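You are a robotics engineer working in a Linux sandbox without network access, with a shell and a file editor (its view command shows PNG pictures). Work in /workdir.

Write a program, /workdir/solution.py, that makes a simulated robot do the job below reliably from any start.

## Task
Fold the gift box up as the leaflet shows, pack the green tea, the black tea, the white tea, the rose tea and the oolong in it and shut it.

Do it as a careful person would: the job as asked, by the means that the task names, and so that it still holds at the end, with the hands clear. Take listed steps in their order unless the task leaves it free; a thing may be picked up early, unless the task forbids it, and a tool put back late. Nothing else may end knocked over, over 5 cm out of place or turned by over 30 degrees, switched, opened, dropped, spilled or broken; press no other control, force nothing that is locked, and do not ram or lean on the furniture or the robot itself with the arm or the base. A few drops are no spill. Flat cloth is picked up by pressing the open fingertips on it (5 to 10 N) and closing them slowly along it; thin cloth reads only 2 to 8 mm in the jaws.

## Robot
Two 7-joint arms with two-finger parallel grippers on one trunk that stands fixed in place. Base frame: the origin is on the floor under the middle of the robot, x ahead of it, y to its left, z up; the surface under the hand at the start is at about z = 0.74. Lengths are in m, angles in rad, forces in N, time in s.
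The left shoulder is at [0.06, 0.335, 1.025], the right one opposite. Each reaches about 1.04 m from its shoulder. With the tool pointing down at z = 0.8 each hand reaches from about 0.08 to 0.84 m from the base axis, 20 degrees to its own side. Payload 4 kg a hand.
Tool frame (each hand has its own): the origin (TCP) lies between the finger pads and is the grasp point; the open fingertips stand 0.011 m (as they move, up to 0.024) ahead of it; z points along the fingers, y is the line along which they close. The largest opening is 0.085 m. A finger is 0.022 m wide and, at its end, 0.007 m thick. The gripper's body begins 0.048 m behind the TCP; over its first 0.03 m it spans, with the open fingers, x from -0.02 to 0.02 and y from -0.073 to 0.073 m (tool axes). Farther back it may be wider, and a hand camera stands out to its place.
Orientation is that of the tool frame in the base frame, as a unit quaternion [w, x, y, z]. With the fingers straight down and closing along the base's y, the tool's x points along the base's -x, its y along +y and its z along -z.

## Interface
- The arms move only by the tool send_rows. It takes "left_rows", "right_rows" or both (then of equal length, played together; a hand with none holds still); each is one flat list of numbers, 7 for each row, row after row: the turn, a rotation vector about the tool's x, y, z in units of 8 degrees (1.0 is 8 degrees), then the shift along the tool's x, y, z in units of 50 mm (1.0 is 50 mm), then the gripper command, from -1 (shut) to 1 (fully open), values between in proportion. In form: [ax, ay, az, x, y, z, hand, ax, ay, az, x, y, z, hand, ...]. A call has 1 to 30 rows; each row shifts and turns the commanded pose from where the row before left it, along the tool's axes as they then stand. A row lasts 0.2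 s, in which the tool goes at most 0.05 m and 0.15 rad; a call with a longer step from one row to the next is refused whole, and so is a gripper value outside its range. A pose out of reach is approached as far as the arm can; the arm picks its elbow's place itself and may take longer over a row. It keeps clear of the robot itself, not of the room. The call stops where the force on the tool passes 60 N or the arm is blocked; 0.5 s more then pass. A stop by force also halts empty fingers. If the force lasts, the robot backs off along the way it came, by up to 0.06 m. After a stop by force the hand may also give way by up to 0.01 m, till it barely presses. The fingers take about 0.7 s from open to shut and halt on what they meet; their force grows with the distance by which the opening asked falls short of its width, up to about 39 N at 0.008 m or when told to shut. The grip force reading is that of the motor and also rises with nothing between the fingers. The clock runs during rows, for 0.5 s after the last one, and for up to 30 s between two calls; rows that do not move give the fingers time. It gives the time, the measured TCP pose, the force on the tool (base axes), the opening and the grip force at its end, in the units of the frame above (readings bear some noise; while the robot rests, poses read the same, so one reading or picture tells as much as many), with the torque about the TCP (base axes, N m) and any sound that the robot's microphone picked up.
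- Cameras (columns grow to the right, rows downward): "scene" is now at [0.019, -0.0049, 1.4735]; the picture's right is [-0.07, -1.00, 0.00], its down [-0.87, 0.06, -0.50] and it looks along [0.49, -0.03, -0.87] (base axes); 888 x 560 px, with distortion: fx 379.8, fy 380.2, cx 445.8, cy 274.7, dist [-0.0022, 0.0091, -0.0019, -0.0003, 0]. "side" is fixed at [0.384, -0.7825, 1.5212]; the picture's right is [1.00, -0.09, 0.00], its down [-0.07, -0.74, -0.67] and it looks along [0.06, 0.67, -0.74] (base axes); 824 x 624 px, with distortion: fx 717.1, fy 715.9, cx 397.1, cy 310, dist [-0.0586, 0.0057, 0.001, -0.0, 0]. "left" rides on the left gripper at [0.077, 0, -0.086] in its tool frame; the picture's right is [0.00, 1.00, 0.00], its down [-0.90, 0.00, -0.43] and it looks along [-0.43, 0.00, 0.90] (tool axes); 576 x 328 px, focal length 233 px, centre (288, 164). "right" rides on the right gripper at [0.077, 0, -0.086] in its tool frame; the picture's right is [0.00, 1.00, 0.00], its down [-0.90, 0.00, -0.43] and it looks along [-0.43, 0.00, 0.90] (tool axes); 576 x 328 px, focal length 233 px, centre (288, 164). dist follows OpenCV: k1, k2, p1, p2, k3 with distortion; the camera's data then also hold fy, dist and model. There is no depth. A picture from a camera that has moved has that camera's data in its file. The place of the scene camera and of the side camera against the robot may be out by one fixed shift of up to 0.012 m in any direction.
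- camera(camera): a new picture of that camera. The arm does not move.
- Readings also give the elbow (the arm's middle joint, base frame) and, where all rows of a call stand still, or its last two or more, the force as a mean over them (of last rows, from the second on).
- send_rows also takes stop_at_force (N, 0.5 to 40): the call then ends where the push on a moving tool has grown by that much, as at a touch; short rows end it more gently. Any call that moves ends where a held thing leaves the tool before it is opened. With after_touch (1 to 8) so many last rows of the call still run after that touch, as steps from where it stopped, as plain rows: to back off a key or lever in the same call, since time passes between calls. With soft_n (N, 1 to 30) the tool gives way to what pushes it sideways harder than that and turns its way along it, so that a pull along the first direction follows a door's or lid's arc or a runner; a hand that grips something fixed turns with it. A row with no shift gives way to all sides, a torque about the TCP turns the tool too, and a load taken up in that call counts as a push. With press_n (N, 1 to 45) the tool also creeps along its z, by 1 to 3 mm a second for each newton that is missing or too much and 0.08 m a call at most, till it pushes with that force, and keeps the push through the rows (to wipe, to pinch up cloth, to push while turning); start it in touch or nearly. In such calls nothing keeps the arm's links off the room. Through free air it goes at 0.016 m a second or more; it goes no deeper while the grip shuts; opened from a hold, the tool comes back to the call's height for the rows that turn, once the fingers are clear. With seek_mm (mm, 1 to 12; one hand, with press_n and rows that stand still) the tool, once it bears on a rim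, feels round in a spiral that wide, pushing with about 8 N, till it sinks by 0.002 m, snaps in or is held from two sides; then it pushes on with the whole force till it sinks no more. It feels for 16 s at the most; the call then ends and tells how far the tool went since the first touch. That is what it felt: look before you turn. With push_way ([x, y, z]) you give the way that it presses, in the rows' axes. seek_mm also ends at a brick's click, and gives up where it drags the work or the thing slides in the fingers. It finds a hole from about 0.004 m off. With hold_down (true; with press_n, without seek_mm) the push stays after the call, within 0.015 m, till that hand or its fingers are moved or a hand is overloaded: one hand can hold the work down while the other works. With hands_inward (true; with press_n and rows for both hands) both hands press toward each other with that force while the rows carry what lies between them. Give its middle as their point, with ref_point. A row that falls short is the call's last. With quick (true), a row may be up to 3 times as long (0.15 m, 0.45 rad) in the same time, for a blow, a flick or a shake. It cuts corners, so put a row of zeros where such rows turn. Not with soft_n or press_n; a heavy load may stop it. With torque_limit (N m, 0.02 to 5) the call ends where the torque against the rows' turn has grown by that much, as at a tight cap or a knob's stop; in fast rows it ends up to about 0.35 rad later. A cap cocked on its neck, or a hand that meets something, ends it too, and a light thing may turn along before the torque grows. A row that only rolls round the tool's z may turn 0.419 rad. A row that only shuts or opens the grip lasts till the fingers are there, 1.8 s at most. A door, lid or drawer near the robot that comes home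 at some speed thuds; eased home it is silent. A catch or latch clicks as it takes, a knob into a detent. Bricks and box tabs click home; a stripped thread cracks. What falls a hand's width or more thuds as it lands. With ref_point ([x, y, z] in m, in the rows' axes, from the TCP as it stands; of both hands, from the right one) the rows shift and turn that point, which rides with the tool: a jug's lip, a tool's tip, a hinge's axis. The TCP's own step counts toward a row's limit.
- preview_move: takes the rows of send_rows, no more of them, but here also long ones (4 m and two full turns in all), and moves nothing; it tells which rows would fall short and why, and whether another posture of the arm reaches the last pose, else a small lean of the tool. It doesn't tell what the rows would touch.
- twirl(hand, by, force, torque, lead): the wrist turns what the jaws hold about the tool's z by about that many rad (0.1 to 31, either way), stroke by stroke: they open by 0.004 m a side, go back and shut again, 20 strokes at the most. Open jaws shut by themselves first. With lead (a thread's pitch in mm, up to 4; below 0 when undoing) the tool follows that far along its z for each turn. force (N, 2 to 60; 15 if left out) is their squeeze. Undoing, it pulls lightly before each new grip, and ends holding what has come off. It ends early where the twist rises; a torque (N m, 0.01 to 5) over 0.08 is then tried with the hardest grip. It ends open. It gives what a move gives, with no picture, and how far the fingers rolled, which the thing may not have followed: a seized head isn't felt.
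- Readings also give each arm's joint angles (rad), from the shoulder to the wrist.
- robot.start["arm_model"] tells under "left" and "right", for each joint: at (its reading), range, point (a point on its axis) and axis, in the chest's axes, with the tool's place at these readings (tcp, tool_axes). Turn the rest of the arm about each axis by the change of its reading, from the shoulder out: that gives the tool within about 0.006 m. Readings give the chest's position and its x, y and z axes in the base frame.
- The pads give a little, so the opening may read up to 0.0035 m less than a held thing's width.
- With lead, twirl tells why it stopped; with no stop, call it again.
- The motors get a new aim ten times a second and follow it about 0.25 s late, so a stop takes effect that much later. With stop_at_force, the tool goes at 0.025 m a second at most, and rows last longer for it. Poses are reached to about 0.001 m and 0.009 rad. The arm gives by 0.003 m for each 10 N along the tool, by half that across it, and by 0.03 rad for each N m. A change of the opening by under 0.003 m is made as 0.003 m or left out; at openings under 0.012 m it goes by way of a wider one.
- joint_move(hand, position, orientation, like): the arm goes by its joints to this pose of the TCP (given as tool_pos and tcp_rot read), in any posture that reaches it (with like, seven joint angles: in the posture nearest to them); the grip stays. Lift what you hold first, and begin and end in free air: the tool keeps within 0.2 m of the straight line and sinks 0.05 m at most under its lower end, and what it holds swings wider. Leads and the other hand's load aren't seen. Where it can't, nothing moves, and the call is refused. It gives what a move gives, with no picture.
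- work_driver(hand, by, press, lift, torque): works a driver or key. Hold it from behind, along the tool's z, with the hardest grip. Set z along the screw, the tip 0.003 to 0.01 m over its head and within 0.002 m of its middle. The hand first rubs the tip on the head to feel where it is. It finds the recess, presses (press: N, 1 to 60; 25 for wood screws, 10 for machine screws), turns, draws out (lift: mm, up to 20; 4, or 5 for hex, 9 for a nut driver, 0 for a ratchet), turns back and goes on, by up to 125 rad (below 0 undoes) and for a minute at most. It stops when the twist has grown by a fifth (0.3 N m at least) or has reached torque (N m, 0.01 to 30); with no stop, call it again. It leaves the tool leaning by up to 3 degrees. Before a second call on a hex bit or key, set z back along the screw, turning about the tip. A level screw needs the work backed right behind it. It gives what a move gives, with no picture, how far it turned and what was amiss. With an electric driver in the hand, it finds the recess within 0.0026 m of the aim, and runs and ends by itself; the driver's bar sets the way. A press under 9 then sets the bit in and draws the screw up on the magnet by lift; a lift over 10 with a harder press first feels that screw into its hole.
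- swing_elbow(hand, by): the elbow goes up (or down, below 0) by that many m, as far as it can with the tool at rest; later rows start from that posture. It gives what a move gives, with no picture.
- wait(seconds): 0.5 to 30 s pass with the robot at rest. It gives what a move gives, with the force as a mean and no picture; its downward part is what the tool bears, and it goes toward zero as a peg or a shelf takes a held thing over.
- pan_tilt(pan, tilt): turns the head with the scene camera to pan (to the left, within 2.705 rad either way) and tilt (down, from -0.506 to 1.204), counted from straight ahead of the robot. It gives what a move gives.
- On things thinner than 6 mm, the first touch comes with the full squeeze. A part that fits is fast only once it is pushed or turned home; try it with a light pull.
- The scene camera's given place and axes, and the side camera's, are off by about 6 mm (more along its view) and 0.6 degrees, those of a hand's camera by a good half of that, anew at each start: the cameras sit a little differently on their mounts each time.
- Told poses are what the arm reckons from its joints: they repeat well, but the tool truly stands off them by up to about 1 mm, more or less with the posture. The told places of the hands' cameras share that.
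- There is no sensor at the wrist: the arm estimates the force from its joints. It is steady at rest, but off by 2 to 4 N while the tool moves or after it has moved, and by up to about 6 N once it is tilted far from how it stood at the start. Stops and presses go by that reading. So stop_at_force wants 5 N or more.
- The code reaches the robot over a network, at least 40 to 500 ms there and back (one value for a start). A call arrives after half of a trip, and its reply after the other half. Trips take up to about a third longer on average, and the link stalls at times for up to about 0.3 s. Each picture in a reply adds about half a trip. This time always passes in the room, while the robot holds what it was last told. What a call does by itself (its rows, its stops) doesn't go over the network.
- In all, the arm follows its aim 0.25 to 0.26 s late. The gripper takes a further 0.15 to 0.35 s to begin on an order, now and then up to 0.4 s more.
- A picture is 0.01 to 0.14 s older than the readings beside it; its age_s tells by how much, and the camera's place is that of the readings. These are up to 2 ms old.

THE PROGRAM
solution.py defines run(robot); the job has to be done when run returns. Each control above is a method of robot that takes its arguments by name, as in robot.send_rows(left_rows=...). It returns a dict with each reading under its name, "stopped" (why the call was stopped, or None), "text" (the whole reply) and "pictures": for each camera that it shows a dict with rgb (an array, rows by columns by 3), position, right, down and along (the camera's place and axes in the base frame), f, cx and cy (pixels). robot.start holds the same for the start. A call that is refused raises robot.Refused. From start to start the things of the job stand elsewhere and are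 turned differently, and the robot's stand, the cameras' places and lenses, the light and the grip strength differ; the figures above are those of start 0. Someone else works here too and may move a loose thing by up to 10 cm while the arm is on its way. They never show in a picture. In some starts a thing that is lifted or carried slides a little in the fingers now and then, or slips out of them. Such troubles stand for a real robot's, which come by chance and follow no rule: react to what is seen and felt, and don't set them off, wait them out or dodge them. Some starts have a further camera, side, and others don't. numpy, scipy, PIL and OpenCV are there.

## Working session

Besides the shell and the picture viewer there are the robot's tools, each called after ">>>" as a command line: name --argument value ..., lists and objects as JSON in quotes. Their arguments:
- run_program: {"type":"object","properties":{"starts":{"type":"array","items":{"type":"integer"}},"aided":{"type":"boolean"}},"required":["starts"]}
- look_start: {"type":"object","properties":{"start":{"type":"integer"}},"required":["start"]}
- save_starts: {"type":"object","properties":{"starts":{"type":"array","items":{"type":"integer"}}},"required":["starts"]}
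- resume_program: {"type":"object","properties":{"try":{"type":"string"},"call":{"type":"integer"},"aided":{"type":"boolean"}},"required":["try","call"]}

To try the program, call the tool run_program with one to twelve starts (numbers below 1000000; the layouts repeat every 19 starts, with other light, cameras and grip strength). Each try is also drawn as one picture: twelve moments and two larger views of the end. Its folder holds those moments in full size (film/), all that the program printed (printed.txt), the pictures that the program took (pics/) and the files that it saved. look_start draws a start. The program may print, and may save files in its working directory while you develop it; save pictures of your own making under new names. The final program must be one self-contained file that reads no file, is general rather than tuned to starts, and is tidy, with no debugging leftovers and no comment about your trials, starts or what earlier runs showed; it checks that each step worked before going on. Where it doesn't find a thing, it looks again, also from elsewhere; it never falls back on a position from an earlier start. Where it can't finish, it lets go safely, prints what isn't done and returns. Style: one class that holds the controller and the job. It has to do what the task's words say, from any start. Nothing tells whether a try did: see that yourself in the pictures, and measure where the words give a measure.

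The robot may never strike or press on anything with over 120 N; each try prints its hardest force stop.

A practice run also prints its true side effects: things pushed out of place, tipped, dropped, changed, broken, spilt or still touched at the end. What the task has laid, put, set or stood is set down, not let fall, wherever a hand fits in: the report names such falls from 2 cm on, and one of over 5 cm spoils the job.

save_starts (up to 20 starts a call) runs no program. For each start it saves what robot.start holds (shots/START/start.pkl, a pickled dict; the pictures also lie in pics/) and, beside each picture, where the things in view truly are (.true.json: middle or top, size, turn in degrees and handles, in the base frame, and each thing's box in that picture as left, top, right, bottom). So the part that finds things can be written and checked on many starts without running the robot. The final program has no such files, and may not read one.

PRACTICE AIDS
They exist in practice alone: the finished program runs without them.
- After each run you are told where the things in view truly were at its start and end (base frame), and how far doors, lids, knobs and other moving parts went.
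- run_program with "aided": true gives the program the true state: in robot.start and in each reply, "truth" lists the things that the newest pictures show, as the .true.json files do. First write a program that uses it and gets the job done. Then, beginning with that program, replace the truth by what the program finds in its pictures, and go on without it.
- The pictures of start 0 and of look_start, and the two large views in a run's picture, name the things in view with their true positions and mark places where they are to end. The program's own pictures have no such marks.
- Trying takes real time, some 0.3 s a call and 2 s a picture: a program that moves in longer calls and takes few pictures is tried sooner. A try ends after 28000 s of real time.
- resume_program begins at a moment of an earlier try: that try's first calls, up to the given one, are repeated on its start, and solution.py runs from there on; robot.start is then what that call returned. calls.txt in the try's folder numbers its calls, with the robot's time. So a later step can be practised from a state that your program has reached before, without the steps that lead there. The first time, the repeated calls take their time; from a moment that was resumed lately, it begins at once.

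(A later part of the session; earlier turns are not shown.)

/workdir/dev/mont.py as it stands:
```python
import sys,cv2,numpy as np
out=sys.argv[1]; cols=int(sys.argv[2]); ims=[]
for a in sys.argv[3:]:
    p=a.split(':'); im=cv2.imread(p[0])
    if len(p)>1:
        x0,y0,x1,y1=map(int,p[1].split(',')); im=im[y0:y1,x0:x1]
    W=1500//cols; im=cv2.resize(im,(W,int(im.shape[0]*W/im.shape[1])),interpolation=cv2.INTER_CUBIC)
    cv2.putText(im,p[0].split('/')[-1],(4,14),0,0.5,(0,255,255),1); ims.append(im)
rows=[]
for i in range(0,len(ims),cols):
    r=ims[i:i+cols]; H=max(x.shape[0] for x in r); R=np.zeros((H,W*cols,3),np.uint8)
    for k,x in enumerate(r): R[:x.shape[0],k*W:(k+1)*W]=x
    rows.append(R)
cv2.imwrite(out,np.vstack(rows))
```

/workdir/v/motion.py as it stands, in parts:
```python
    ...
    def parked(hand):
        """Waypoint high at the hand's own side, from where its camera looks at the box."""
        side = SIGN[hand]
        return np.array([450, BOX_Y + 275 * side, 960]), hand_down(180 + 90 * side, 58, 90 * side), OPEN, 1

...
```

>>> run_program --starts '[55,56,57,58,59,60,68]'

```text
start 55: the program ran to its end; ended at 715 s after 430 calls; force stops 0; side effects: none; picture: runs/104_start55/film.png
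truly, at the start (base frame, m): gift box middle [0.527, 0.014, 0.741], turned -114.0 degrees; green tea middle [0.424, 0.232, 0.748], turned 153.0 degrees; gift box inside top [0.528, 0.013, 0.743], turned -114.0 degrees; black tea middle [0.647, 0.199, 0.748], turned 10.0 degrees; white tea middle [0.309, 0.211, 0.748], turned 162.0 degrees; rose tea middle [0.318, -0.223, 0.748], turned 98.0 degrees; oolong middle [0.488, -0.233, 0.748], turned 134.0 degrees; gift box left front ear middle [0.477, 0.16, 0.741], turned to -0.0 degrees (shut 90.0, open 0.0); gift box right back ear middle [0.574, -0.131, 0.741], turned to 0.0 degrees (shut 90.0, open 0.0); gift box right side middle [0.48, -0.089, 0.741], turned to 0.0 degrees (shut 90.0, open 0.0); gift box left side middle [0.573, 0.117, 0.741], turned to 0.0 degrees (shut 90.0, open 0.0); gift box wall top middle [0.41, 0.067, 0.741], turned to -0.0 degrees (shut 90.0, open 0.0); gift box inner wall middle [0.388, 0.077, 0.741], turned to 0.0 degrees (shut 90.0, open 0.0); gift box front wall middle [0.433, 0.057, 0.741], turned to -0.0 degrees (shut 90.0, open 0.0); gift box right lid wing middle [0.67, -0.164, 0.741], turned to 0.0 degrees (shut 90.0, open 0.0); gift box right front ear middle [0.384, -0.045, 0.741], turned to -0.0 degrees (shut 90.0, open 0.0)
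truly, at the end (base frame, m): gift box middle [0.417, -0.055, 0.741], turned -90.0 degrees; green tea middle [0.419, -0.056, 0.751], turned 180.0 degrees; gift box inside top [0.418, -0.055, 0.743], turned -90.0 degrees; black tea middle [0.452, -0.002, 0.751], turned 0.0 degrees; white tea middle [0.388, -0.001, 0.751], turned 180.0 degrees; rose tea middle [0.452, -0.109, 0.751], turned 90.0 degrees; gift box right lid wing middle [0.421, -0.143, 0.768], turned to 88.4 degrees (shut 90.0, open 0.0); gift box left lid wing middle [0.421, 0.033, 0.768], turned to 87.5 degrees (shut 90.0, open 0.0); gift box right side middle [0.416, -0.147, 0.763], turned to 89.9 degrees (shut 90.0, open 0.0); gift box left side middle [0.417, 0.036, 0.763], turned to 89.7 degrees (shut 90.0, open 0.0); gift box left back ear middle [0.495, 0.012, 0.763], turned to 89.3 degrees (shut 90.0, open 0.0); gift box right front ear middle [0.338, -0.119, 0.763], turned to 89.5 degrees (shut 90.0, open 0.0); gift box left front ear middle [0.338, 0.009, 0.763], turned to 89.5 degrees (shut 90.0, open 0.0); gift box lid middle [0.424, -0.055, 0.785], turned to 92.9 degrees (shut 90.0, open 0.0); gift box back wall middle [0.499, -0.055, 0.763], turned to 87.0 degrees (shut 90.0, open 0.0); gift box wall top middle [0.338, -0.055, 0.784], turned to 90.7 degrees (shut 90.0, open 0.0)
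truly, parts that move: gift box left front ear turns from 90 (shut) to 0 (open) degrees: -0 at the start, -42 to 162.3 on the way, 89.5 at the end; gift box right back ear turns from 90 (shut) to 0 (open) degrees: 0 at the start, -59 to 162.5 on the way, 89.3 at the end; gift box right side turns from 90 (shut) to 0 (open) degrees: 0 at the start, 0 to 154.8 on the way, 89.9 at the end; gift box left side turns from 90 (shut) to 0 (open) degrees: 0 at the start, -0.1 to 150.1 on the way, 89.7 at the end; gift box wall top turns from 90 (shut) to 0 (open) degrees: -0 at the start, -0 to 98.6 on the way, 90.7 at the end; gift box inner wall turns from 90 (shut) to 0 (open) degrees: 0 at the start, 0 to 107.9 on the way, 88.3 at the end; gift box front wall turns from 90 (shut) to 0 (open) degrees: -0 at the start, -0 to 90.7 on the way, 89.3 at the end; gift box right lid wing turns from 90 (shut) to 0 (open) degrees: 0 at the start, 0 to 155 on the way, 88.4 at the end
The box is folded, packed and shut.

start 56: the program ran to its end; ended at 680 s after 394 calls; force stops 0; side effects: none; picture: runs/104_start56/film.png
truly, at the start (base frame, m): gift box middle [0.412, -0.052, 0.741], turned -113.0 degrees; green tea middle [0.31, 0.178, 0.748], turned -32.0 degrees; gift box inside top [0.414, -0.053, 0.743], turned -113.0 degrees; black tea middle [0.507, 0.142, 0.748], turned 170.0 degrees; white tea middle [0.352, 0.285, 0.748], turned 91.0 degrees; rose tea middle [0.474, -0.292, 0.748], turned -22.0 degrees; oolong middle [0.382, -0.263, 0.748], turned 116.0 degrees; gift box right back ear middle [0.462, -0.196, 0.741], turned to 0.0 degrees (shut 90.0, open 0.0); gift box right lid wing middle [0.559, -0.227, 0.741], turned to 0.0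 degrees (shut 90.0, open 0.0); gift box back wall middle [0.507, -0.093, 0.741], turned to -0.0 degrees (shut 90.0, open 0.0); gift box right side middle [0.368, -0.157, 0.741], turned to 0.0 degrees (shut 90.0, open 0.0); gift box lid middle [0.597, -0.131, 0.741], turned to 0.0 degrees (shut 90.0, open 0.0); gift box left side middle [0.456, 0.052, 0.741], turned to 0.0 degrees (shut 90.0, open 0.0); gift box lid flap middle [0.683, -0.168, 0.741], turned to 0.0 degrees (shut 90.0, open 0.0); gift box left front ear middle [0.359, 0.093, 0.741], turned to -0.0 degrees (shut 90.0, open 0.0); gift box left back ear middle [0.551, 0.011, 0.741], turned to 0.0 degrees (shut 90.0, open 0.0)
truly, at the end (base frame, m): gift box middle [0.417, -0.055, 0.741], turned -90.0 degrees; green tea middle [0.422, -0.055, 0.751], turned 0.0 degrees; gift box inside top [0.418, -0.055, 0.743], turned -90.0 degrees; black tea middle [0.454, -0.003, 0.751], turned 180.0 degrees; white tea middle [0.389, -0.002, 0.751], turned 90.0 degrees; rose tea middle [0.453, -0.11, 0.751], turned 0.0 degrees; oolong middle [0.389, -0.11, 0.751], turned 90.0 degrees; gift box left lid wing middle [0.421, 0.032, 0.769], turned to 88.3 degrees (shut 90.0, open 0.0); gift box right lid wing middle [0.421, -0.143, 0.769], turned to 87.8 degrees (shut 90.0, open 0.0); gift box left side middle [0.417, 0.036, 0.763], turned to 89.7 degrees (shut 90.0, open 0.0); gift box right side middle [0.416, -0.147, 0.763], turned to 89.7 degrees (shut 90.0, open 0.0); gift box left back ear middle [0.495, 0.012, 0.763], turned to 89.3 degrees (shut 90.0, open 0.0); gift box right back ear middle [0.495, -0.123, 0.763], turned to 89.3 degrees (shut 90.0, open 0.0); gift box left front ear middle [0.338, 0.009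, 0.763], turned to 89.5 degrees (shut 90.0, open 0.0); gift box right front ear middle [0.338, -0.12, 0.763], turned to 89.5 degrees (shut 90.0, open 0.0); gift box lid middle [0.424, -0.055, 0.785], turned to 92.5 degrees (shut 90.0, open 0.0)
truly, parts that move: gift box right back ear turns from 90 (shut) to 0 (open) degrees: 0 at the start, -50.9 to 165.4 on the way, 89.3 at the end; gift box right lid wing turns from 90 (shut) to 0 (open) degrees: 0 at the start, 0 to 153.8 on the way, 87.8 at the end; gift box back wall turns from 90 (shut) to 0 (open) degrees: -0 at the start, -0.1 to 90.6 on the way, 87 at the end; gift box right side turns from 90 (shut) to 0 (open) degrees: 0 at the start, -0.1 to 152.5 on the way, 89.7 at the end; gift box lid turns from 90 (shut) to 0 (open) degrees: 0 at the start, -0.1 to 92.5 on the way, 92.5 at the end; gift box left side turns from 90 (shut) to 0 (open) degrees: 0 at the start, -0.1 to 151.4 on the way, 89.7 at the end; gift box lid flap turns from 90 (shut) to 0 (open) degrees: 0 at the start, 0 to 110.5 on the way, 86.8 at the end; gift box left front ear turns from 90 (shut) to 0 (open) degrees: -0 at the start, -47 to 166.1 on the way, 89.5 at the end
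The box is folded, packed and shut.

start 57: the program ran to its end; ended at 696 s after 399 calls; force stops 0; side effects: none; picture: runs/104_start57/film.png
truly, at the start (base frame, m): gift box middle [0.417, -0.114, 0.741], turned -75.0 degrees; green tea middle [0.407, 0.112, 0.748], turned 142.0 degrees; gift box inside top [0.419, -0.114, 0.743], turned -75.0 degrees; black tea middle [0.444, 0.186, 0.748], turned -171.0 degrees; white tea middle [0.486, 0.272, 0.748], turned -89.0 degrees; rose tea middle [0.55, -0.323, 0.748], turned -137.0 degrees; oolong middle [0.39, -0.391, 0.748], turned -135.0 degrees; gift box right side middle [0.447, -0.224, 0.741], turned to 0.0 degrees (shut 90.0, open 0.0); gift box right back ear middle [0.546, -0.196, 0.741], turned to 0.0 degrees (shut 90.0, open 0.0); gift box left back ear middle [0.486, 0.022, 0.741], turned to 0.0 degrees (shut 90.0, open 0.0); gift box back wall middle [0.517, -0.087, 0.741], turned to -0.0 degrees (shut 90.0, open 0.0); gift box left side middle [0.387, -0.005, 0.741], turned to 0.0 degrees (shut 90.0, open 0.0); gift box right front ear middle [0.345, -0.251, 0.741], turned to -0.0 degrees (shut 90.0, open 0.0); gift box right lid wing middle [0.641, -0.161, 0.741], turned to 0.0 degrees (shut 90.0, open 0.0); gift box left lid wing middle [0.587, 0.039, 0.741], turned to 0.0 degrees (shut 90.0, open 0.0); gift box front wall middle [0.317, -0.141, 0.741], turned to -0.0 degrees (shut 90.0, open 0.0)
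truly, at the end (base frame, m): gift box middle [0.418, -0.055, 0.741], turned -90.0 degrees; green tea middle [0.422, -0.055, 0.751], turned 180.0 degrees; gift box inside top [0.42, -0.055, 0.743], turned -90.0 degrees; black tea middle [0.453, -0.002, 0.751], turned 180.0 degrees; white tea middle [0.388, -0.001, 0.751], turned -90.0 degrees; rose tea middle [0.454, -0.109, 0.751], turned -90.0 degrees; oolong middle [0.389, -0.11, 0.751], turned -90.0 degrees; gift box left lid wing middle [0.423, 0.033, 0.768], turned to 87.7 degrees (shut 90.0, open 0.0); gift box right lid wing middle [0.422, -0.143, 0.768], turned to 87.3 degrees (shut 90.0, open 0.0); gift box left side middle [0.419, 0.037, 0.763], turned to 89.1 degrees (shut 90.0, open 0.0); gift box right side middle [0.418, -0.147, 0.763], turned to 89.1 degrees (shut 90.0, open 0.0); gift box right back ear middle [0.496, -0.123, 0.763], turned to 89.3 degrees (shut 90.0, open 0.0); gift box left back ear middle [0.497, 0.012, 0.763], turned to 89.3 degrees (shut 90.0, open 0.0); gift box left front ear middle [0.34, 0.01, 0.763], turned to 89.5 degrees (shut 90.0, open 0.0); gift box right front ear middle [0.34, -0.119, 0.763], turned to 89.5 degrees (shut 90.0, open 0.0); gift box lid middle [0.425, -0.055, 0.785], turned to 92.9 degrees (shut 90.0, open 0.0)
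truly, parts that move: gift box right side turns from 90 (shut) to 0 (open) degrees: 0 at the start, 0 to 150.7 on the way, 89.1 at the end; gift box right back ear turns from 90 (shut) to 0 (open) degrees: 0 at the start, -44.2 to 163.8 on the way, 89.3 at the end; gift box left back ear turns from 90 (shut) to 0 (open) degrees: 0 at the start, -45.5 to 164.1 on the way, 89.3 at the end; gift box back wall turns from 90 (shut) to 0 (open) degrees: -0 at the start, -0.1 to 90.6 on the way, 87 at the end; gift box left side turns from 90 (shut) to 0 (open) degrees: 0 at the start, 0 to 151 on the way, 89.1 at the end; gift box right front ear turns from 90 (shut) to 0 (open) degrees: -0 at the start, -44.3 to 167.3 on the way, 89.5 at the end; gift box right lid wing turns from 90 (shut) to 0 (open) degrees: 0 at the start, 0 to 151.7 on the way, 87.3 at the end; gift box left lid wing turns from 90 (shut) to 0 (open) degrees: 0 at the start, 0 to 153.3 on the way, 87.7 at the end
pack the rose tea: stopped in row 4 (right hand): the held thing left the tool; the commanded pose is now the measured one
The box is folded, packed and shut.

start 58: the program ran to its end; ended at 718 s after 413 calls; force stops 0; side effects: none; picture: runs/104_start58/film.png
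truly, at the start (base frame, m): gift box middle [0.433, 0.033, 0.741], turned -72.0 degrees; green tea middle [0.458, 0.355, 0.748], turned 146.0 degrees; gift box inside top [0.435, 0.034, 0.743], turned -72.0 degrees; black tea middle [0.274, 0.229, 0.748], turned 35.0 degrees; white tea middle [0.334, 0.307, 0.748], turned 138.0 degrees; rose tea middle [0.608, -0.102, 0.748], turned 11.0 degrees; oolong middle [0.417, -0.286, 0.748], turned 135.0 degrees; gift box right side middle [0.467, -0.074, 0.741], turned to 0.0 degrees (shut 90.0, open 0.0); gift box right front ear middle [0.367, -0.106, 0.741], turned to -0.0 degrees (shut 90.0, open 0.0); gift box right back ear middle [0.565, -0.043, 0.741], turned to 0.0 degrees (shut 90.0, open 0.0); gift box front wall middle [0.335, 0.002, 0.741], turned to -0.0 degrees (shut 90.0, open 0.0); gift box left back ear middle [0.496, 0.172, 0.741], turned to 0.0 degrees (shut 90.0, open 0.0); gift box wall top middle [0.311, -0.006, 0.741], turned to -0.0 degrees (shut 90.0, open 0.0); gift box inner wall middle [0.288, -0.013, 0.741], turned to 0.0 degrees (shut 90.0, open 0.0); gift box left side middle [0.399, 0.141, 0.741], turned to 0.0 degrees (shut 90.0, open 0.0); gift box left lid wing middle [0.596, 0.194, 0.741], turned to 0.0 degrees (shut 90.0, open 0.0)
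truly, at the end (base frame, m): gift box middle [0.415, -0.055, 0.741], turned -90.0 degrees; green tea middle [0.418, -0.055, 0.751], turned 180.0 degrees; gift box inside top [0.416, -0.055, 0.743], turned -90.0 degrees; black tea middle [0.45, -0.002, 0.751], turned -1.0 degrees; white tea middle [0.386, 0.0, 0.751], turned -180.0 degrees; rose tea middle [0.45, -0.11, 0.751], turned 1.0 degrees; oolong middle [0.387, -0.109, 0.751], turned 179.0 degrees; gift box left lid wing middle [0.419, 0.032, 0.769], turned to 89.0 degrees (shut 90.0, open 0.0); gift box left side middle [0.415, 0.037, 0.763], turned to 89.0 degrees (shut 90.0, open 0.0); gift box right lid wing middle [0.419, -0.142, 0.769], turned to 89.4 degrees (shut 90.0, open 0.0); gift box right side middle [0.415, -0.147, 0.763], turned to 89.0 degrees (shut 90.0, open 0.0); gift box left back ear middle [0.492, 0.012, 0.763], turned to 90.9 degrees (shut 90.0, open 0.0); gift box right back ear middle [0.492, -0.123, 0.763], turned to 90.9 degrees (shut 90.0, open 0.0); gift box left front ear middle [0.336, 0.01, 0.763], turned to 89.5 degrees (shut 90.0, open 0.0); gift box right front ear middle [0.336, -0.12, 0.763], turned to 89.5 degrees (shut 90.0, open 0.0); gift box lid middle [0.422, -0.055, 0.785], turned to 92.4 degrees (shut 90.0, open 0.0)
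truly, parts that move: gift box right side turns from 90 (shut) to 0 (open) degrees: 0 at the start, 0 to 156.1 on the way, 89 at the end; gift box right front ear turns from 90 (shut) to 0 (open) degrees: -0 at the start, -63.4 to 171.4 on the way, 89.5 at the end; gift box right back ear turns from 90 (shut) to 0 (open) degrees: 0 at the start, -63.4 to 165.2 on the way, 90.9 at the end; gift box front wall turns from 90 (shut) to 0 (open) degrees: -0 at the start, -0 to 90.7 on the way, 89.3 at the end; gift box left back ear turns from 90 (shut) to 0 (open) degrees: 0 at the start, -47.2 to 164.5 on the way, 90.9 at the end; gift box wall top turns from 90 (shut) to 0 (open) degrees: -0 at the start, -0 to 84.2 on the way, 82.9 at the end; gift box inner wall turns from 90 (shut) to 0 (open) degrees: 0 at the start, 0 to 131.9 on the way, 96.1 at the end; gift box left side turns from 90 (shut) to 0 (open) degrees: 0 at the start, -0.1 to 151.5 on the way, 89 at the end
pack the oolong: stopped in row 12 (right hand): the held thing left the tool; the commanded pose is now the measured one
The box is folded, packed and shut.

start 59: the program ran to its end; ended at 710 s after 406 calls; force stops 0; side effects: none; picture: runs/104_start59/film.png
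truly, at the start (base frame, m): gift box middle [0.479, 0.016, 0.741], turned -94.0 degrees; green tea middle [0.466, 0.309, 0.748], turned 33.0 degrees; gift box inside top [0.481, 0.016, 0.743], turned -94.0 degrees; black tea middle [0.361, 0.317, 0.748], turned -75.0 degrees; white tea middle [0.653, 0.175, 0.748], turned -148.0 degrees; rose tea middle [0.448, -0.171, 0.748], turned 175.0 degrees; oolong middle [0.514, -0.195, 0.748], turned -10.0 degrees; gift box right side middle [0.471, -0.097, 0.741], turned to 0.0 degrees (shut 90.0, open 0.0); gift box right front ear middle [0.366, -0.089, 0.741], turned to -0.0 degrees (shut 90.0, open 0.0); gift box right back ear middle [0.573, -0.104, 0.741], turned to 0.0 degrees (shut 90.0, open 0.0); gift box left side middle [0.488, 0.129, 0.741], turned to 0.0 degrees (shut 90.0, open 0.0); gift box left front ear middle [0.383, 0.137, 0.741], turned to -0.0 degrees (shut 90.0, open 0.0); gift box front wall middle [0.376, 0.024, 0.741], turned to -0.0 degrees (shut 90.0, open 0.0); gift box wall top middle [0.351, 0.026, 0.741], turned to -0.0 degrees (shut 90.0, open 0.0); gift box left back ear middle [0.59, 0.121, 0.741], turned to 0.0 degrees (shut 90.0, open 0.0); gift box inner wall middle [0.327, 0.027, 0.741], turned to -0.0 degrees (shut 90.0, open 0.0)
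truly, at the end (base frame, m): gift box middle [0.416, -0.056, 0.741], turned -90.0 degrees; green tea middle [0.42, -0.055, 0.751], turned 0.0 degrees; gift box inside top [0.418, -0.056, 0.743], turned -90.0 degrees; black tea middle [0.452, -0.002, 0.751], turned -89.0 degrees; white tea middle [0.388, -0.001, 0.751], turned -179.0 degrees; rose tea middle [0.452, -0.109, 0.751], turned -179.0 degrees; oolong middle [0.389, -0.11, 0.751], turned 0.0 degrees; gift box right lid wing middle [0.421, -0.143, 0.768], turned to 88.5 degrees (shut 90.0, open 0.0); gift box left lid wing middle [0.42, 0.032, 0.768], turned to 88.0 degrees (shut 90.0, open 0.0); gift box right side middle [0.416, -0.147, 0.763], turned to 89.1 degrees (shut 90.0, open 0.0); gift box left side middle [0.416, 0.036, 0.763], turned to 89.1 degrees (shut 90.0, open 0.0); gift box right back ear middle [0.495, -0.123, 0.763], turned to 89.6 degrees (shut 90.0, open 0.0); gift box left back ear middle [0.494, 0.012, 0.763], turned to 89.5 degrees (shut 90.0, open 0.0); gift box right front ear middle [0.338, -0.121, 0.763], turned to 89.5 degrees (shut 90.0, open 0.0); gift box left front ear middle [0.337, 0.009, 0.763], turned to 89.5 degrees (shut 90.0, open 0.0); gift box lid middle [0.423, -0.056, 0.785], turned to 92.7 degrees (shut 90.0, open 0.0)
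truly, parts that move: gift box right side turns from 90 (shut) to 0 (open) degrees: 0 at the start, 0 to 152.4 on the way, 89.1 at the end; gift box right front ear turns from 90 (shut) to 0 (open) degrees: -0 at the start, -50.8 to 162.8 on the way, 89.5 at the end; gift box right back ear turns from 90 (shut) to 0 (open) degrees: 0 at the start, -50.7 to 162.3 on the way, 89.6 at the end; gift box left side turns from 90 (shut) to 0 (open) degrees: 0 at the start, 0 to 151.3 on the way, 89.1 at the end; gift box left front ear turns from 90 (shut) to 0 (open) degrees: -0 at the start, -46.5 to 164.9 on the way, 89.5 at the end; gift box front wall turns from 90 (shut) to 0 (open) degrees: -0 at the start, -0 to 90.7 on the way, 89.3 at the end; gift box wall top turns from 90 (shut) to 0 (open) degrees: -0 at the start, -1.2 to 98.4 on the way, 89.4 at the end; gift box left back ear turns from 90 (shut) to 0 (open) degrees: 0 at the start, -46.4 to 167.7 on the way, 89.5 at the end
The box is folded, packed and shut.

start 60: the program ran to its end; ended at 998 s after 509 calls; force stops 0; side effects: none; picture: runs/104_start60/film.png
truly, at the start (base frame, m): gift box middle [0.46, -0.075, 0.741], turned -68.0 degrees; green tea middle [0.483, 0.139, 0.748], turned 49.0 degrees; gift box inside top [0.462, -0.074, 0.743], turned -68.0 degrees; black tea middle [0.61, 0.169, 0.748], turned 135.0 degrees; white tea middle [0.406, 0.132, 0.748], turned 58.0 degrees; rose tea middle [0.56, -0.256, 0.748], turned -143.0 degrees; oolong middle [0.471, -0.329, 0.748], turned -153.0 degrees; gift box right side middle [0.502, -0.18, 0.741], turned to 0.0 degrees (shut 90.0, open 0.0); gift box right front ear middle [0.404, -0.218, 0.741], turned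 to -0.0 degrees (shut 90.0, open 0.0); gift box left back ear middle [0.514, 0.068, 0.741], turned to 0.0 degrees (shut 90.0, open 0.0); gift box left lid wing middle [0.612, 0.096, 0.741], turned to 0.0 degrees (shut 90.0, open 0.0); gift box right back ear middle [0.597, -0.142, 0.741], turned to 0.0 degrees (shut 90.0, open 0.0); gift box front wall middle [0.364, -0.113, 0.741], turned to -0.0 degrees (shut 90.0, open 0.0); gift box left side middle [0.419, 0.031, 0.741], turned to 0.0 degrees (shut 90.0, open 0.0); gift box wall top middle [0.341, -0.122, 0.741], turned to -0.0 degrees (shut 90.0, open 0.0); gift box inner wall middle [0.318, -0.131, 0.741], turned to -0.0 degrees (shut 90.0, open 0.0)
truly, at the end (base frame, m): gift box middle [0.54, 0.254, 0.741], turned 177.0 degrees; green tea middle [0.54, 0.243, 0.751], turned -3.0 degrees; gift box inside top [0.54, 0.252, 0.743], turned 177.0 degrees; black tea middle [0.592, 0.212, 0.751], turned 88.0 degrees; white tea middle [0.595, 0.273, 0.751], turned -2.0 degrees; rose tea middle [0.469, 0.203, 0.751], turned -93.0 degrees; oolong middle [0.471, -0.329, 0.748], turned -153.0 degrees; gift box right side middle [0.448, 0.258, 0.763], turned to 90.3 degrees (shut 90.0, open 0.0); gift box wall top middle [0.543, 0.332, 0.785], turned to 87.1 degrees (shut 90.0, open 0.0); gift box right front ear middle [0.479, 0.335, 0.763], turned to 89.6 degrees (shut 90.0, open 0.0); gift box right back ear middle [0.469, 0.179, 0.763], turned to 89.5 degrees (shut 90.0, open 0.0); gift box inner wall middle [0.543, 0.329, 0.764], turned to 91.9 degrees (shut 90.0, open 0.0); gift box front wall middle [0.544, 0.336, 0.763], turned to 89.3 degrees (shut 90.0, open 0.0); gift box left front ear middle [0.608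, 0.329, 0.763], turned to 89.5 degrees (shut 90.0, open 0.0); gift box back wall middle [0.535, 0.151, 0.746], turned to 11.0 degrees (shut 90.0, open 0.0); gift box left back ear middle [0.603, 0.172, 0.763], turned to 89.7 degrees (shut 90.0, open 0.0)
truly, parts that move: gift box right side turns from 90 (shut) to 0 (open) degrees: 0 at the start, -0.1 to 152.1 on the way, 90.3 at the end; gift box right front ear turns from 90 (shut) to 0 (open) degrees: -0 at the start, -49.5 to 163.6 on the way, 89.6 at the end; gift box left back ear turns from 90 (shut) to 0 (open) degrees: 0 at the start, -47.2 to 162.1 on the way, 89.7 at the end; gift box left lid wing turns from 90 (shut) to 0 (open) degrees: 0 at the start, 0 to 155.6 on the way, 89.4 at the end; gift box right back ear turns from 90 (shut) to 0 (open) degrees: 0 at the start, -49.5 to 163.3 on the way, 89.5 at the end; gift box front wall turns from 90 (shut) to 0 (open) degrees: -0 at the start, -0 to 90.6 on the way, 89.3 at the end; gift box left side turns from 90 (shut) to 0 (open) degrees: 0 at the start, -0.1 to 151.5 on the way, 89.1 at the end; gift box wall top turns from 90 (shut) to 0 (open) degrees: -0 at the start, -1.1 to 97.9 on the way, 87.1 at the end
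pack the rose tea: the jaws have missed the rose tea
pack the rose tea: the box seems to have moved
pack the rose tea: the box seems to have moved
pack the rose tea: the box seems to have moved
pack the rose tea: the box seems to have moved
pack the rose tea: the box seems to have moved
pack the rose tea: the box seems to have moved
pack the rose tea: the box seems to have moved
Stopped: could not pack the rose tea. Not done: packing the teas, shutting the box.

start 68: the program ran to its end; ended at 786 s after 383 calls; force stops 0; side effects: none; picture: runs/104_start68/film.png
truly, at the start (base frame, m): gift box middle [0.498, -0.049, 0.741], turned -99.0 degrees; green tea middle [0.467, 0.197, 0.748], turned 161.0 degrees; gift box inside top [0.5, -0.049, 0.743], turned -99.0 degrees; black tea middle [0.356, 0.189, 0.748], turned -17.0 degrees; white tea middle [0.59, 0.148, 0.748], turned 6.0 degrees; rose tea middle [0.307, -0.209, 0.748], turned 119.0 degrees; oolong middle [0.455, -0.281, 0.748], turned -111.0 degrees; gift box right side middle [0.481, -0.161, 0.741], turned to 0.0 degrees (shut 90.0, open 0.0); gift box right back ear middle [0.582, -0.176, 0.741], turned to 0.0 degrees (shut 90.0, open 0.0); gift box left side middle [0.516, 0.063, 0.741], turned to 0.0 degrees (shut 90.0, open 0.0); gift box right front ear middle [0.377, -0.144, 0.741], turned to -0.0 degrees (shut 90.0, open 0.0); gift box left front ear middle [0.412, 0.079, 0.741], turned to -0.0 degrees (shut 90.0, open 0.0); gift box left back ear middle [0.617, 0.047, 0.741], turned to 0.0 degrees (shut 90.0, open 0.0); gift box right lid wing middle [0.684, -0.182, 0.741], turned to 0.0 degrees (shut 90.0, open 0.0); gift box back wall middle [0.6, -0.065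, 0.741], turned to -0.0 degrees (shut 90.0, open 0.0); gift box front wall middle [0.396, -0.033, 0.741], turned to -0.0 degrees (shut 90.0, open 0.0)
truly, at the end (base frame, m): gift box middle [0.416, -0.056, 0.741], turned -90.0 degrees; green tea middle [0.42, -0.057, 0.751], turned -179.0 degrees; gift box inside top [0.417, -0.056, 0.743], turned -90.0 degrees; black tea middle [0.451, -0.003, 0.751], turned 0.0 degrees; white tea middle [0.387, -0.003, 0.751], turned 0.0 degrees; rose tea middle [0.452, -0.109, 0.751], turned 90.0 degrees; oolong middle [0.389, -0.111, 0.751], turned -89.0 degrees; gift box right lid wing middle [0.42, -0.144, 0.768], turned to 87.9 degrees (shut 90.0, open 0.0); gift box right side middle [0.416, -0.148, 0.763], turned to 89.1 degrees (shut 90.0, open 0.0); gift box left lid wing middle [0.419, 0.031, 0.768], turned to 89.3 degrees (shut 90.0, open 0.0); gift box left side middle [0.415, 0.035, 0.763], turned to 89.1 degrees (shut 90.0, open 0.0); gift box right back ear middle [0.494, -0.123, 0.763], turned to 89.3 degrees (shut 90.0, open 0.0); gift box left back ear middle [0.494, 0.011, 0.763], turned to 89.3 degrees (shut 90.0, open 0.0); gift box right front ear middle [0.338, -0.122, 0.763], turned to 89.5 degrees (shut 90.0, open 0.0); gift box left front ear middle [0.337, 0.008, 0.763], turned to 89.5 degrees (shut 90.0, open 0.0); gift box lid middle [0.423, -0.056, 0.784], turned to 93.1 degrees (shut 90.0, open 0.0)
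truly, parts that move: gift box right side turns from 90 (shut) to 0 (open) degrees: 0 at the start, -0.1 to 151.1 on the way, 89.1 at the end; gift box right back ear turns from 90 (shut) to 0 (open) degrees: 0 at the start, -45.6 to 163.7 on the way, 89.3 at the end; gift box left side turns from 90 (shut) to 0 (open) degrees: 0 at the start, -0.1 to 151.3 on the way, 89.1 at the end; gift box right front ear turns from 90 (shut) to 0 (open) degrees: -0 at the start, -45.7 to 168.9 on the way, 89.5 at the end; gift box left front ear turns from 90 (shut) to 0 (open) degrees: -0 at the start, -46.7 to 163.9 on the way, 89.5 at the end; gift box left back ear turns from 90 (shut) to 0 (open) degrees: 0 at the start, -46.6 to 169.3 on the way, 89.3 at the end; gift box right lid wing turns from 90 (shut) to 0 (open) degrees: 0 at the start, 0 to 153 on the way, 87.9 at the end; gift box back wall turns from 90 (shut) to 0 (open) degrees: -0 at the start, -0.1 to 90.6 on the way, 87 at the end
The box is folded, packed and shut.
```

```bash
cd /workdir; ls runs/104_start60/pics | grep png | awk -F_ '$1>385' | tr '\n' ' '; echo; sed -n 335,420p runs/104_start60/calls.txt | sed 's/ s send_rows/r/; s/ s camera/C/' | tr '\n' ';'
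```

```text
393_scene.png 394_left.png 395_right.png 398_right.png 400_right.png 408_scene.png 409_left.png 410_right.png 413_right.png 415_right.png 423_scene.png 424_left.png 425_right.png 428_right.png 430_right.png 438_scene.png 439_left.png 440_right.png 442_right.png 448_scene.png 449_left.png 450_right.png 453_right.png 455_right.png 463_scene.png 464_left.png 465_right.png 467_right.png 473_scene.png 474_left.png 475_right.png 478_right.png 480_right.png 488_scene.png 489_left.png 490_right.png 492_right.png 495_scene.png 496_left.png 497_right.png 499_right.png 502_scene.png 503_left.png 504_right.png 506_right.png 509_scene.png 510_left.png 511_right.png 513_right.png 516_scene.png 517_left.png 518_right.png 520_right.png 523_scene.png 524_left.png 525_right.png 527_right.png 530_scene.png 531_left.png 532_right.png 534_right.png 537_scene.png 538_left.png 539_right.png 546_scene.png 547_left.png 548_right.png 
335 668.9r;336 671.4r;337 671.7C;338 672.2C;339 672.6C;340 677.4r;341 679.0r;342 679.3C;343 681.7r;344 682.0C;345 684.0r;346 686.4r;347 689.8r;348 691.6r;349 694.3r;350 695.5r;351 698.1r;352 698.5C;353 698.9C;354 699.4C;355 706.1r;356 707.5r;357 707.8C;358 709.5r;359 709.9C;360 711.8r;361 714.0r;362 720.6r;363 722.4r;364 724.8r;365 725.8r;366 728.2r;367 728.5C;368 729.0C;369 729.5C;370 734.3r;371 735.9r;372 736.1C;373 737.9r;374 738.2C;375 740.1r;376 743.5r;377 745.1r;378 747.5r;379 750.5r;380 751.5r;381 754.7r;382 755.0C;383 755.5C;384 756.0C;385 759.9r;386 761.3r;387 761.6C;388 763.5r;389 763.8C;390 765.8r;391 772.4r;392 773.7r;393 775.3r;394 777.9r;395 778.9r;396 781.3r;397 781.6C;398 782.1C;399 782.5C;400 787.3r;401 787.6C;402 791.0r;403 793.4r;404 796.2r;405 797.3r;406 800.7r;407 801.0C;408 801.5C;409 801.9C;410 806.6r;411 808.8r;412 809.1C;413 810.8r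;414 811.1C;415 813.1r;416 819.7r;417 820.9r;418 822.5r;419 825.7r;420 826.7r;
```

View /workdir/runs/104_start60/film.png

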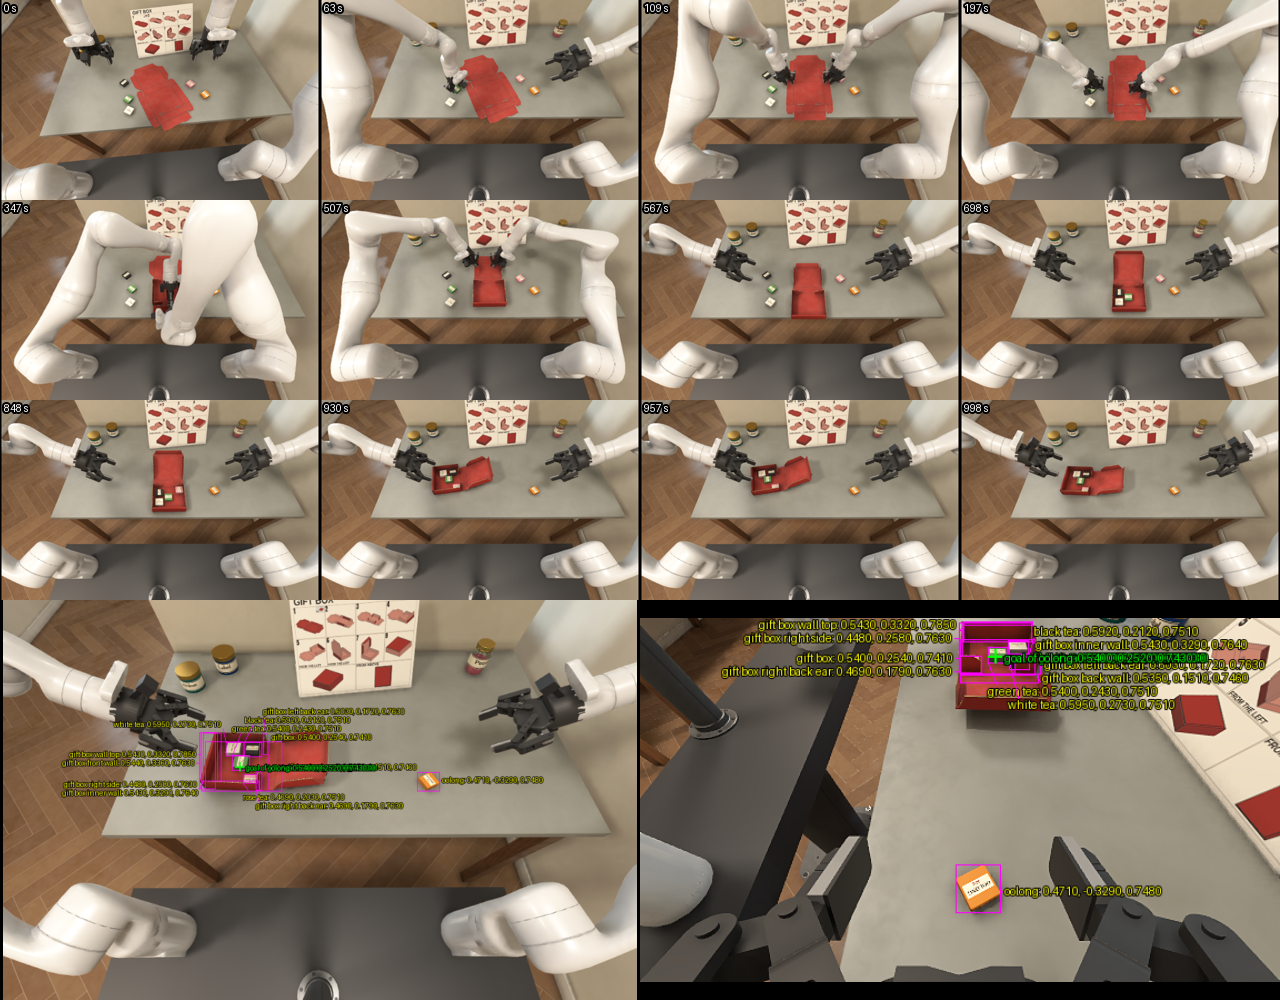

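```bash
cd /workdir && rm -f /tmp/m.png; P=runs/104_start60/pics; python3 dev/mont.py /tmp/m.png 4 $(for n in 393 408 423 438 448 463 473 488; do echo $P/${n}_scene.png:280,130,620,380; done) $P/400_right.png $P/413_right.png $P/415_right.png $P/428_right.png $P/430_right.png $P/453_right.png $P/455_right.png $P/480_right.png; sed -n 420,460p runs/104_start60/calls.txt | sed 's/ s send_rows/r/; s/ s camera/C/' | tr '\n' ';'
```

```text
420 826.7r;421 829.1r;422 829.4C;423 829.9C;424 830.3C;425 835.5r;426 835.8C;427 839.3r;428 840.9r;429 843.5r;430 844.5r;431 847.9r;432 848.2C;433 848.7C;434 849.1C;435 855.5r;436 856.9r;437 857.2C;438 858.9r;439 859.2C;440 861.1r;441 867.7r;442 871.1r;443 872.8r;444 875.5r;445 876.7r;446 879.2r;447 879.5C;448 880.0C;449 880.4C;450 885.9r;451 886.2C;452 887.5r;453 890.7r;454 891.0C;455 891.5C;456 892.0C;457 898.5r;458 898.8C;459 900.1r;460 904.1r;
```

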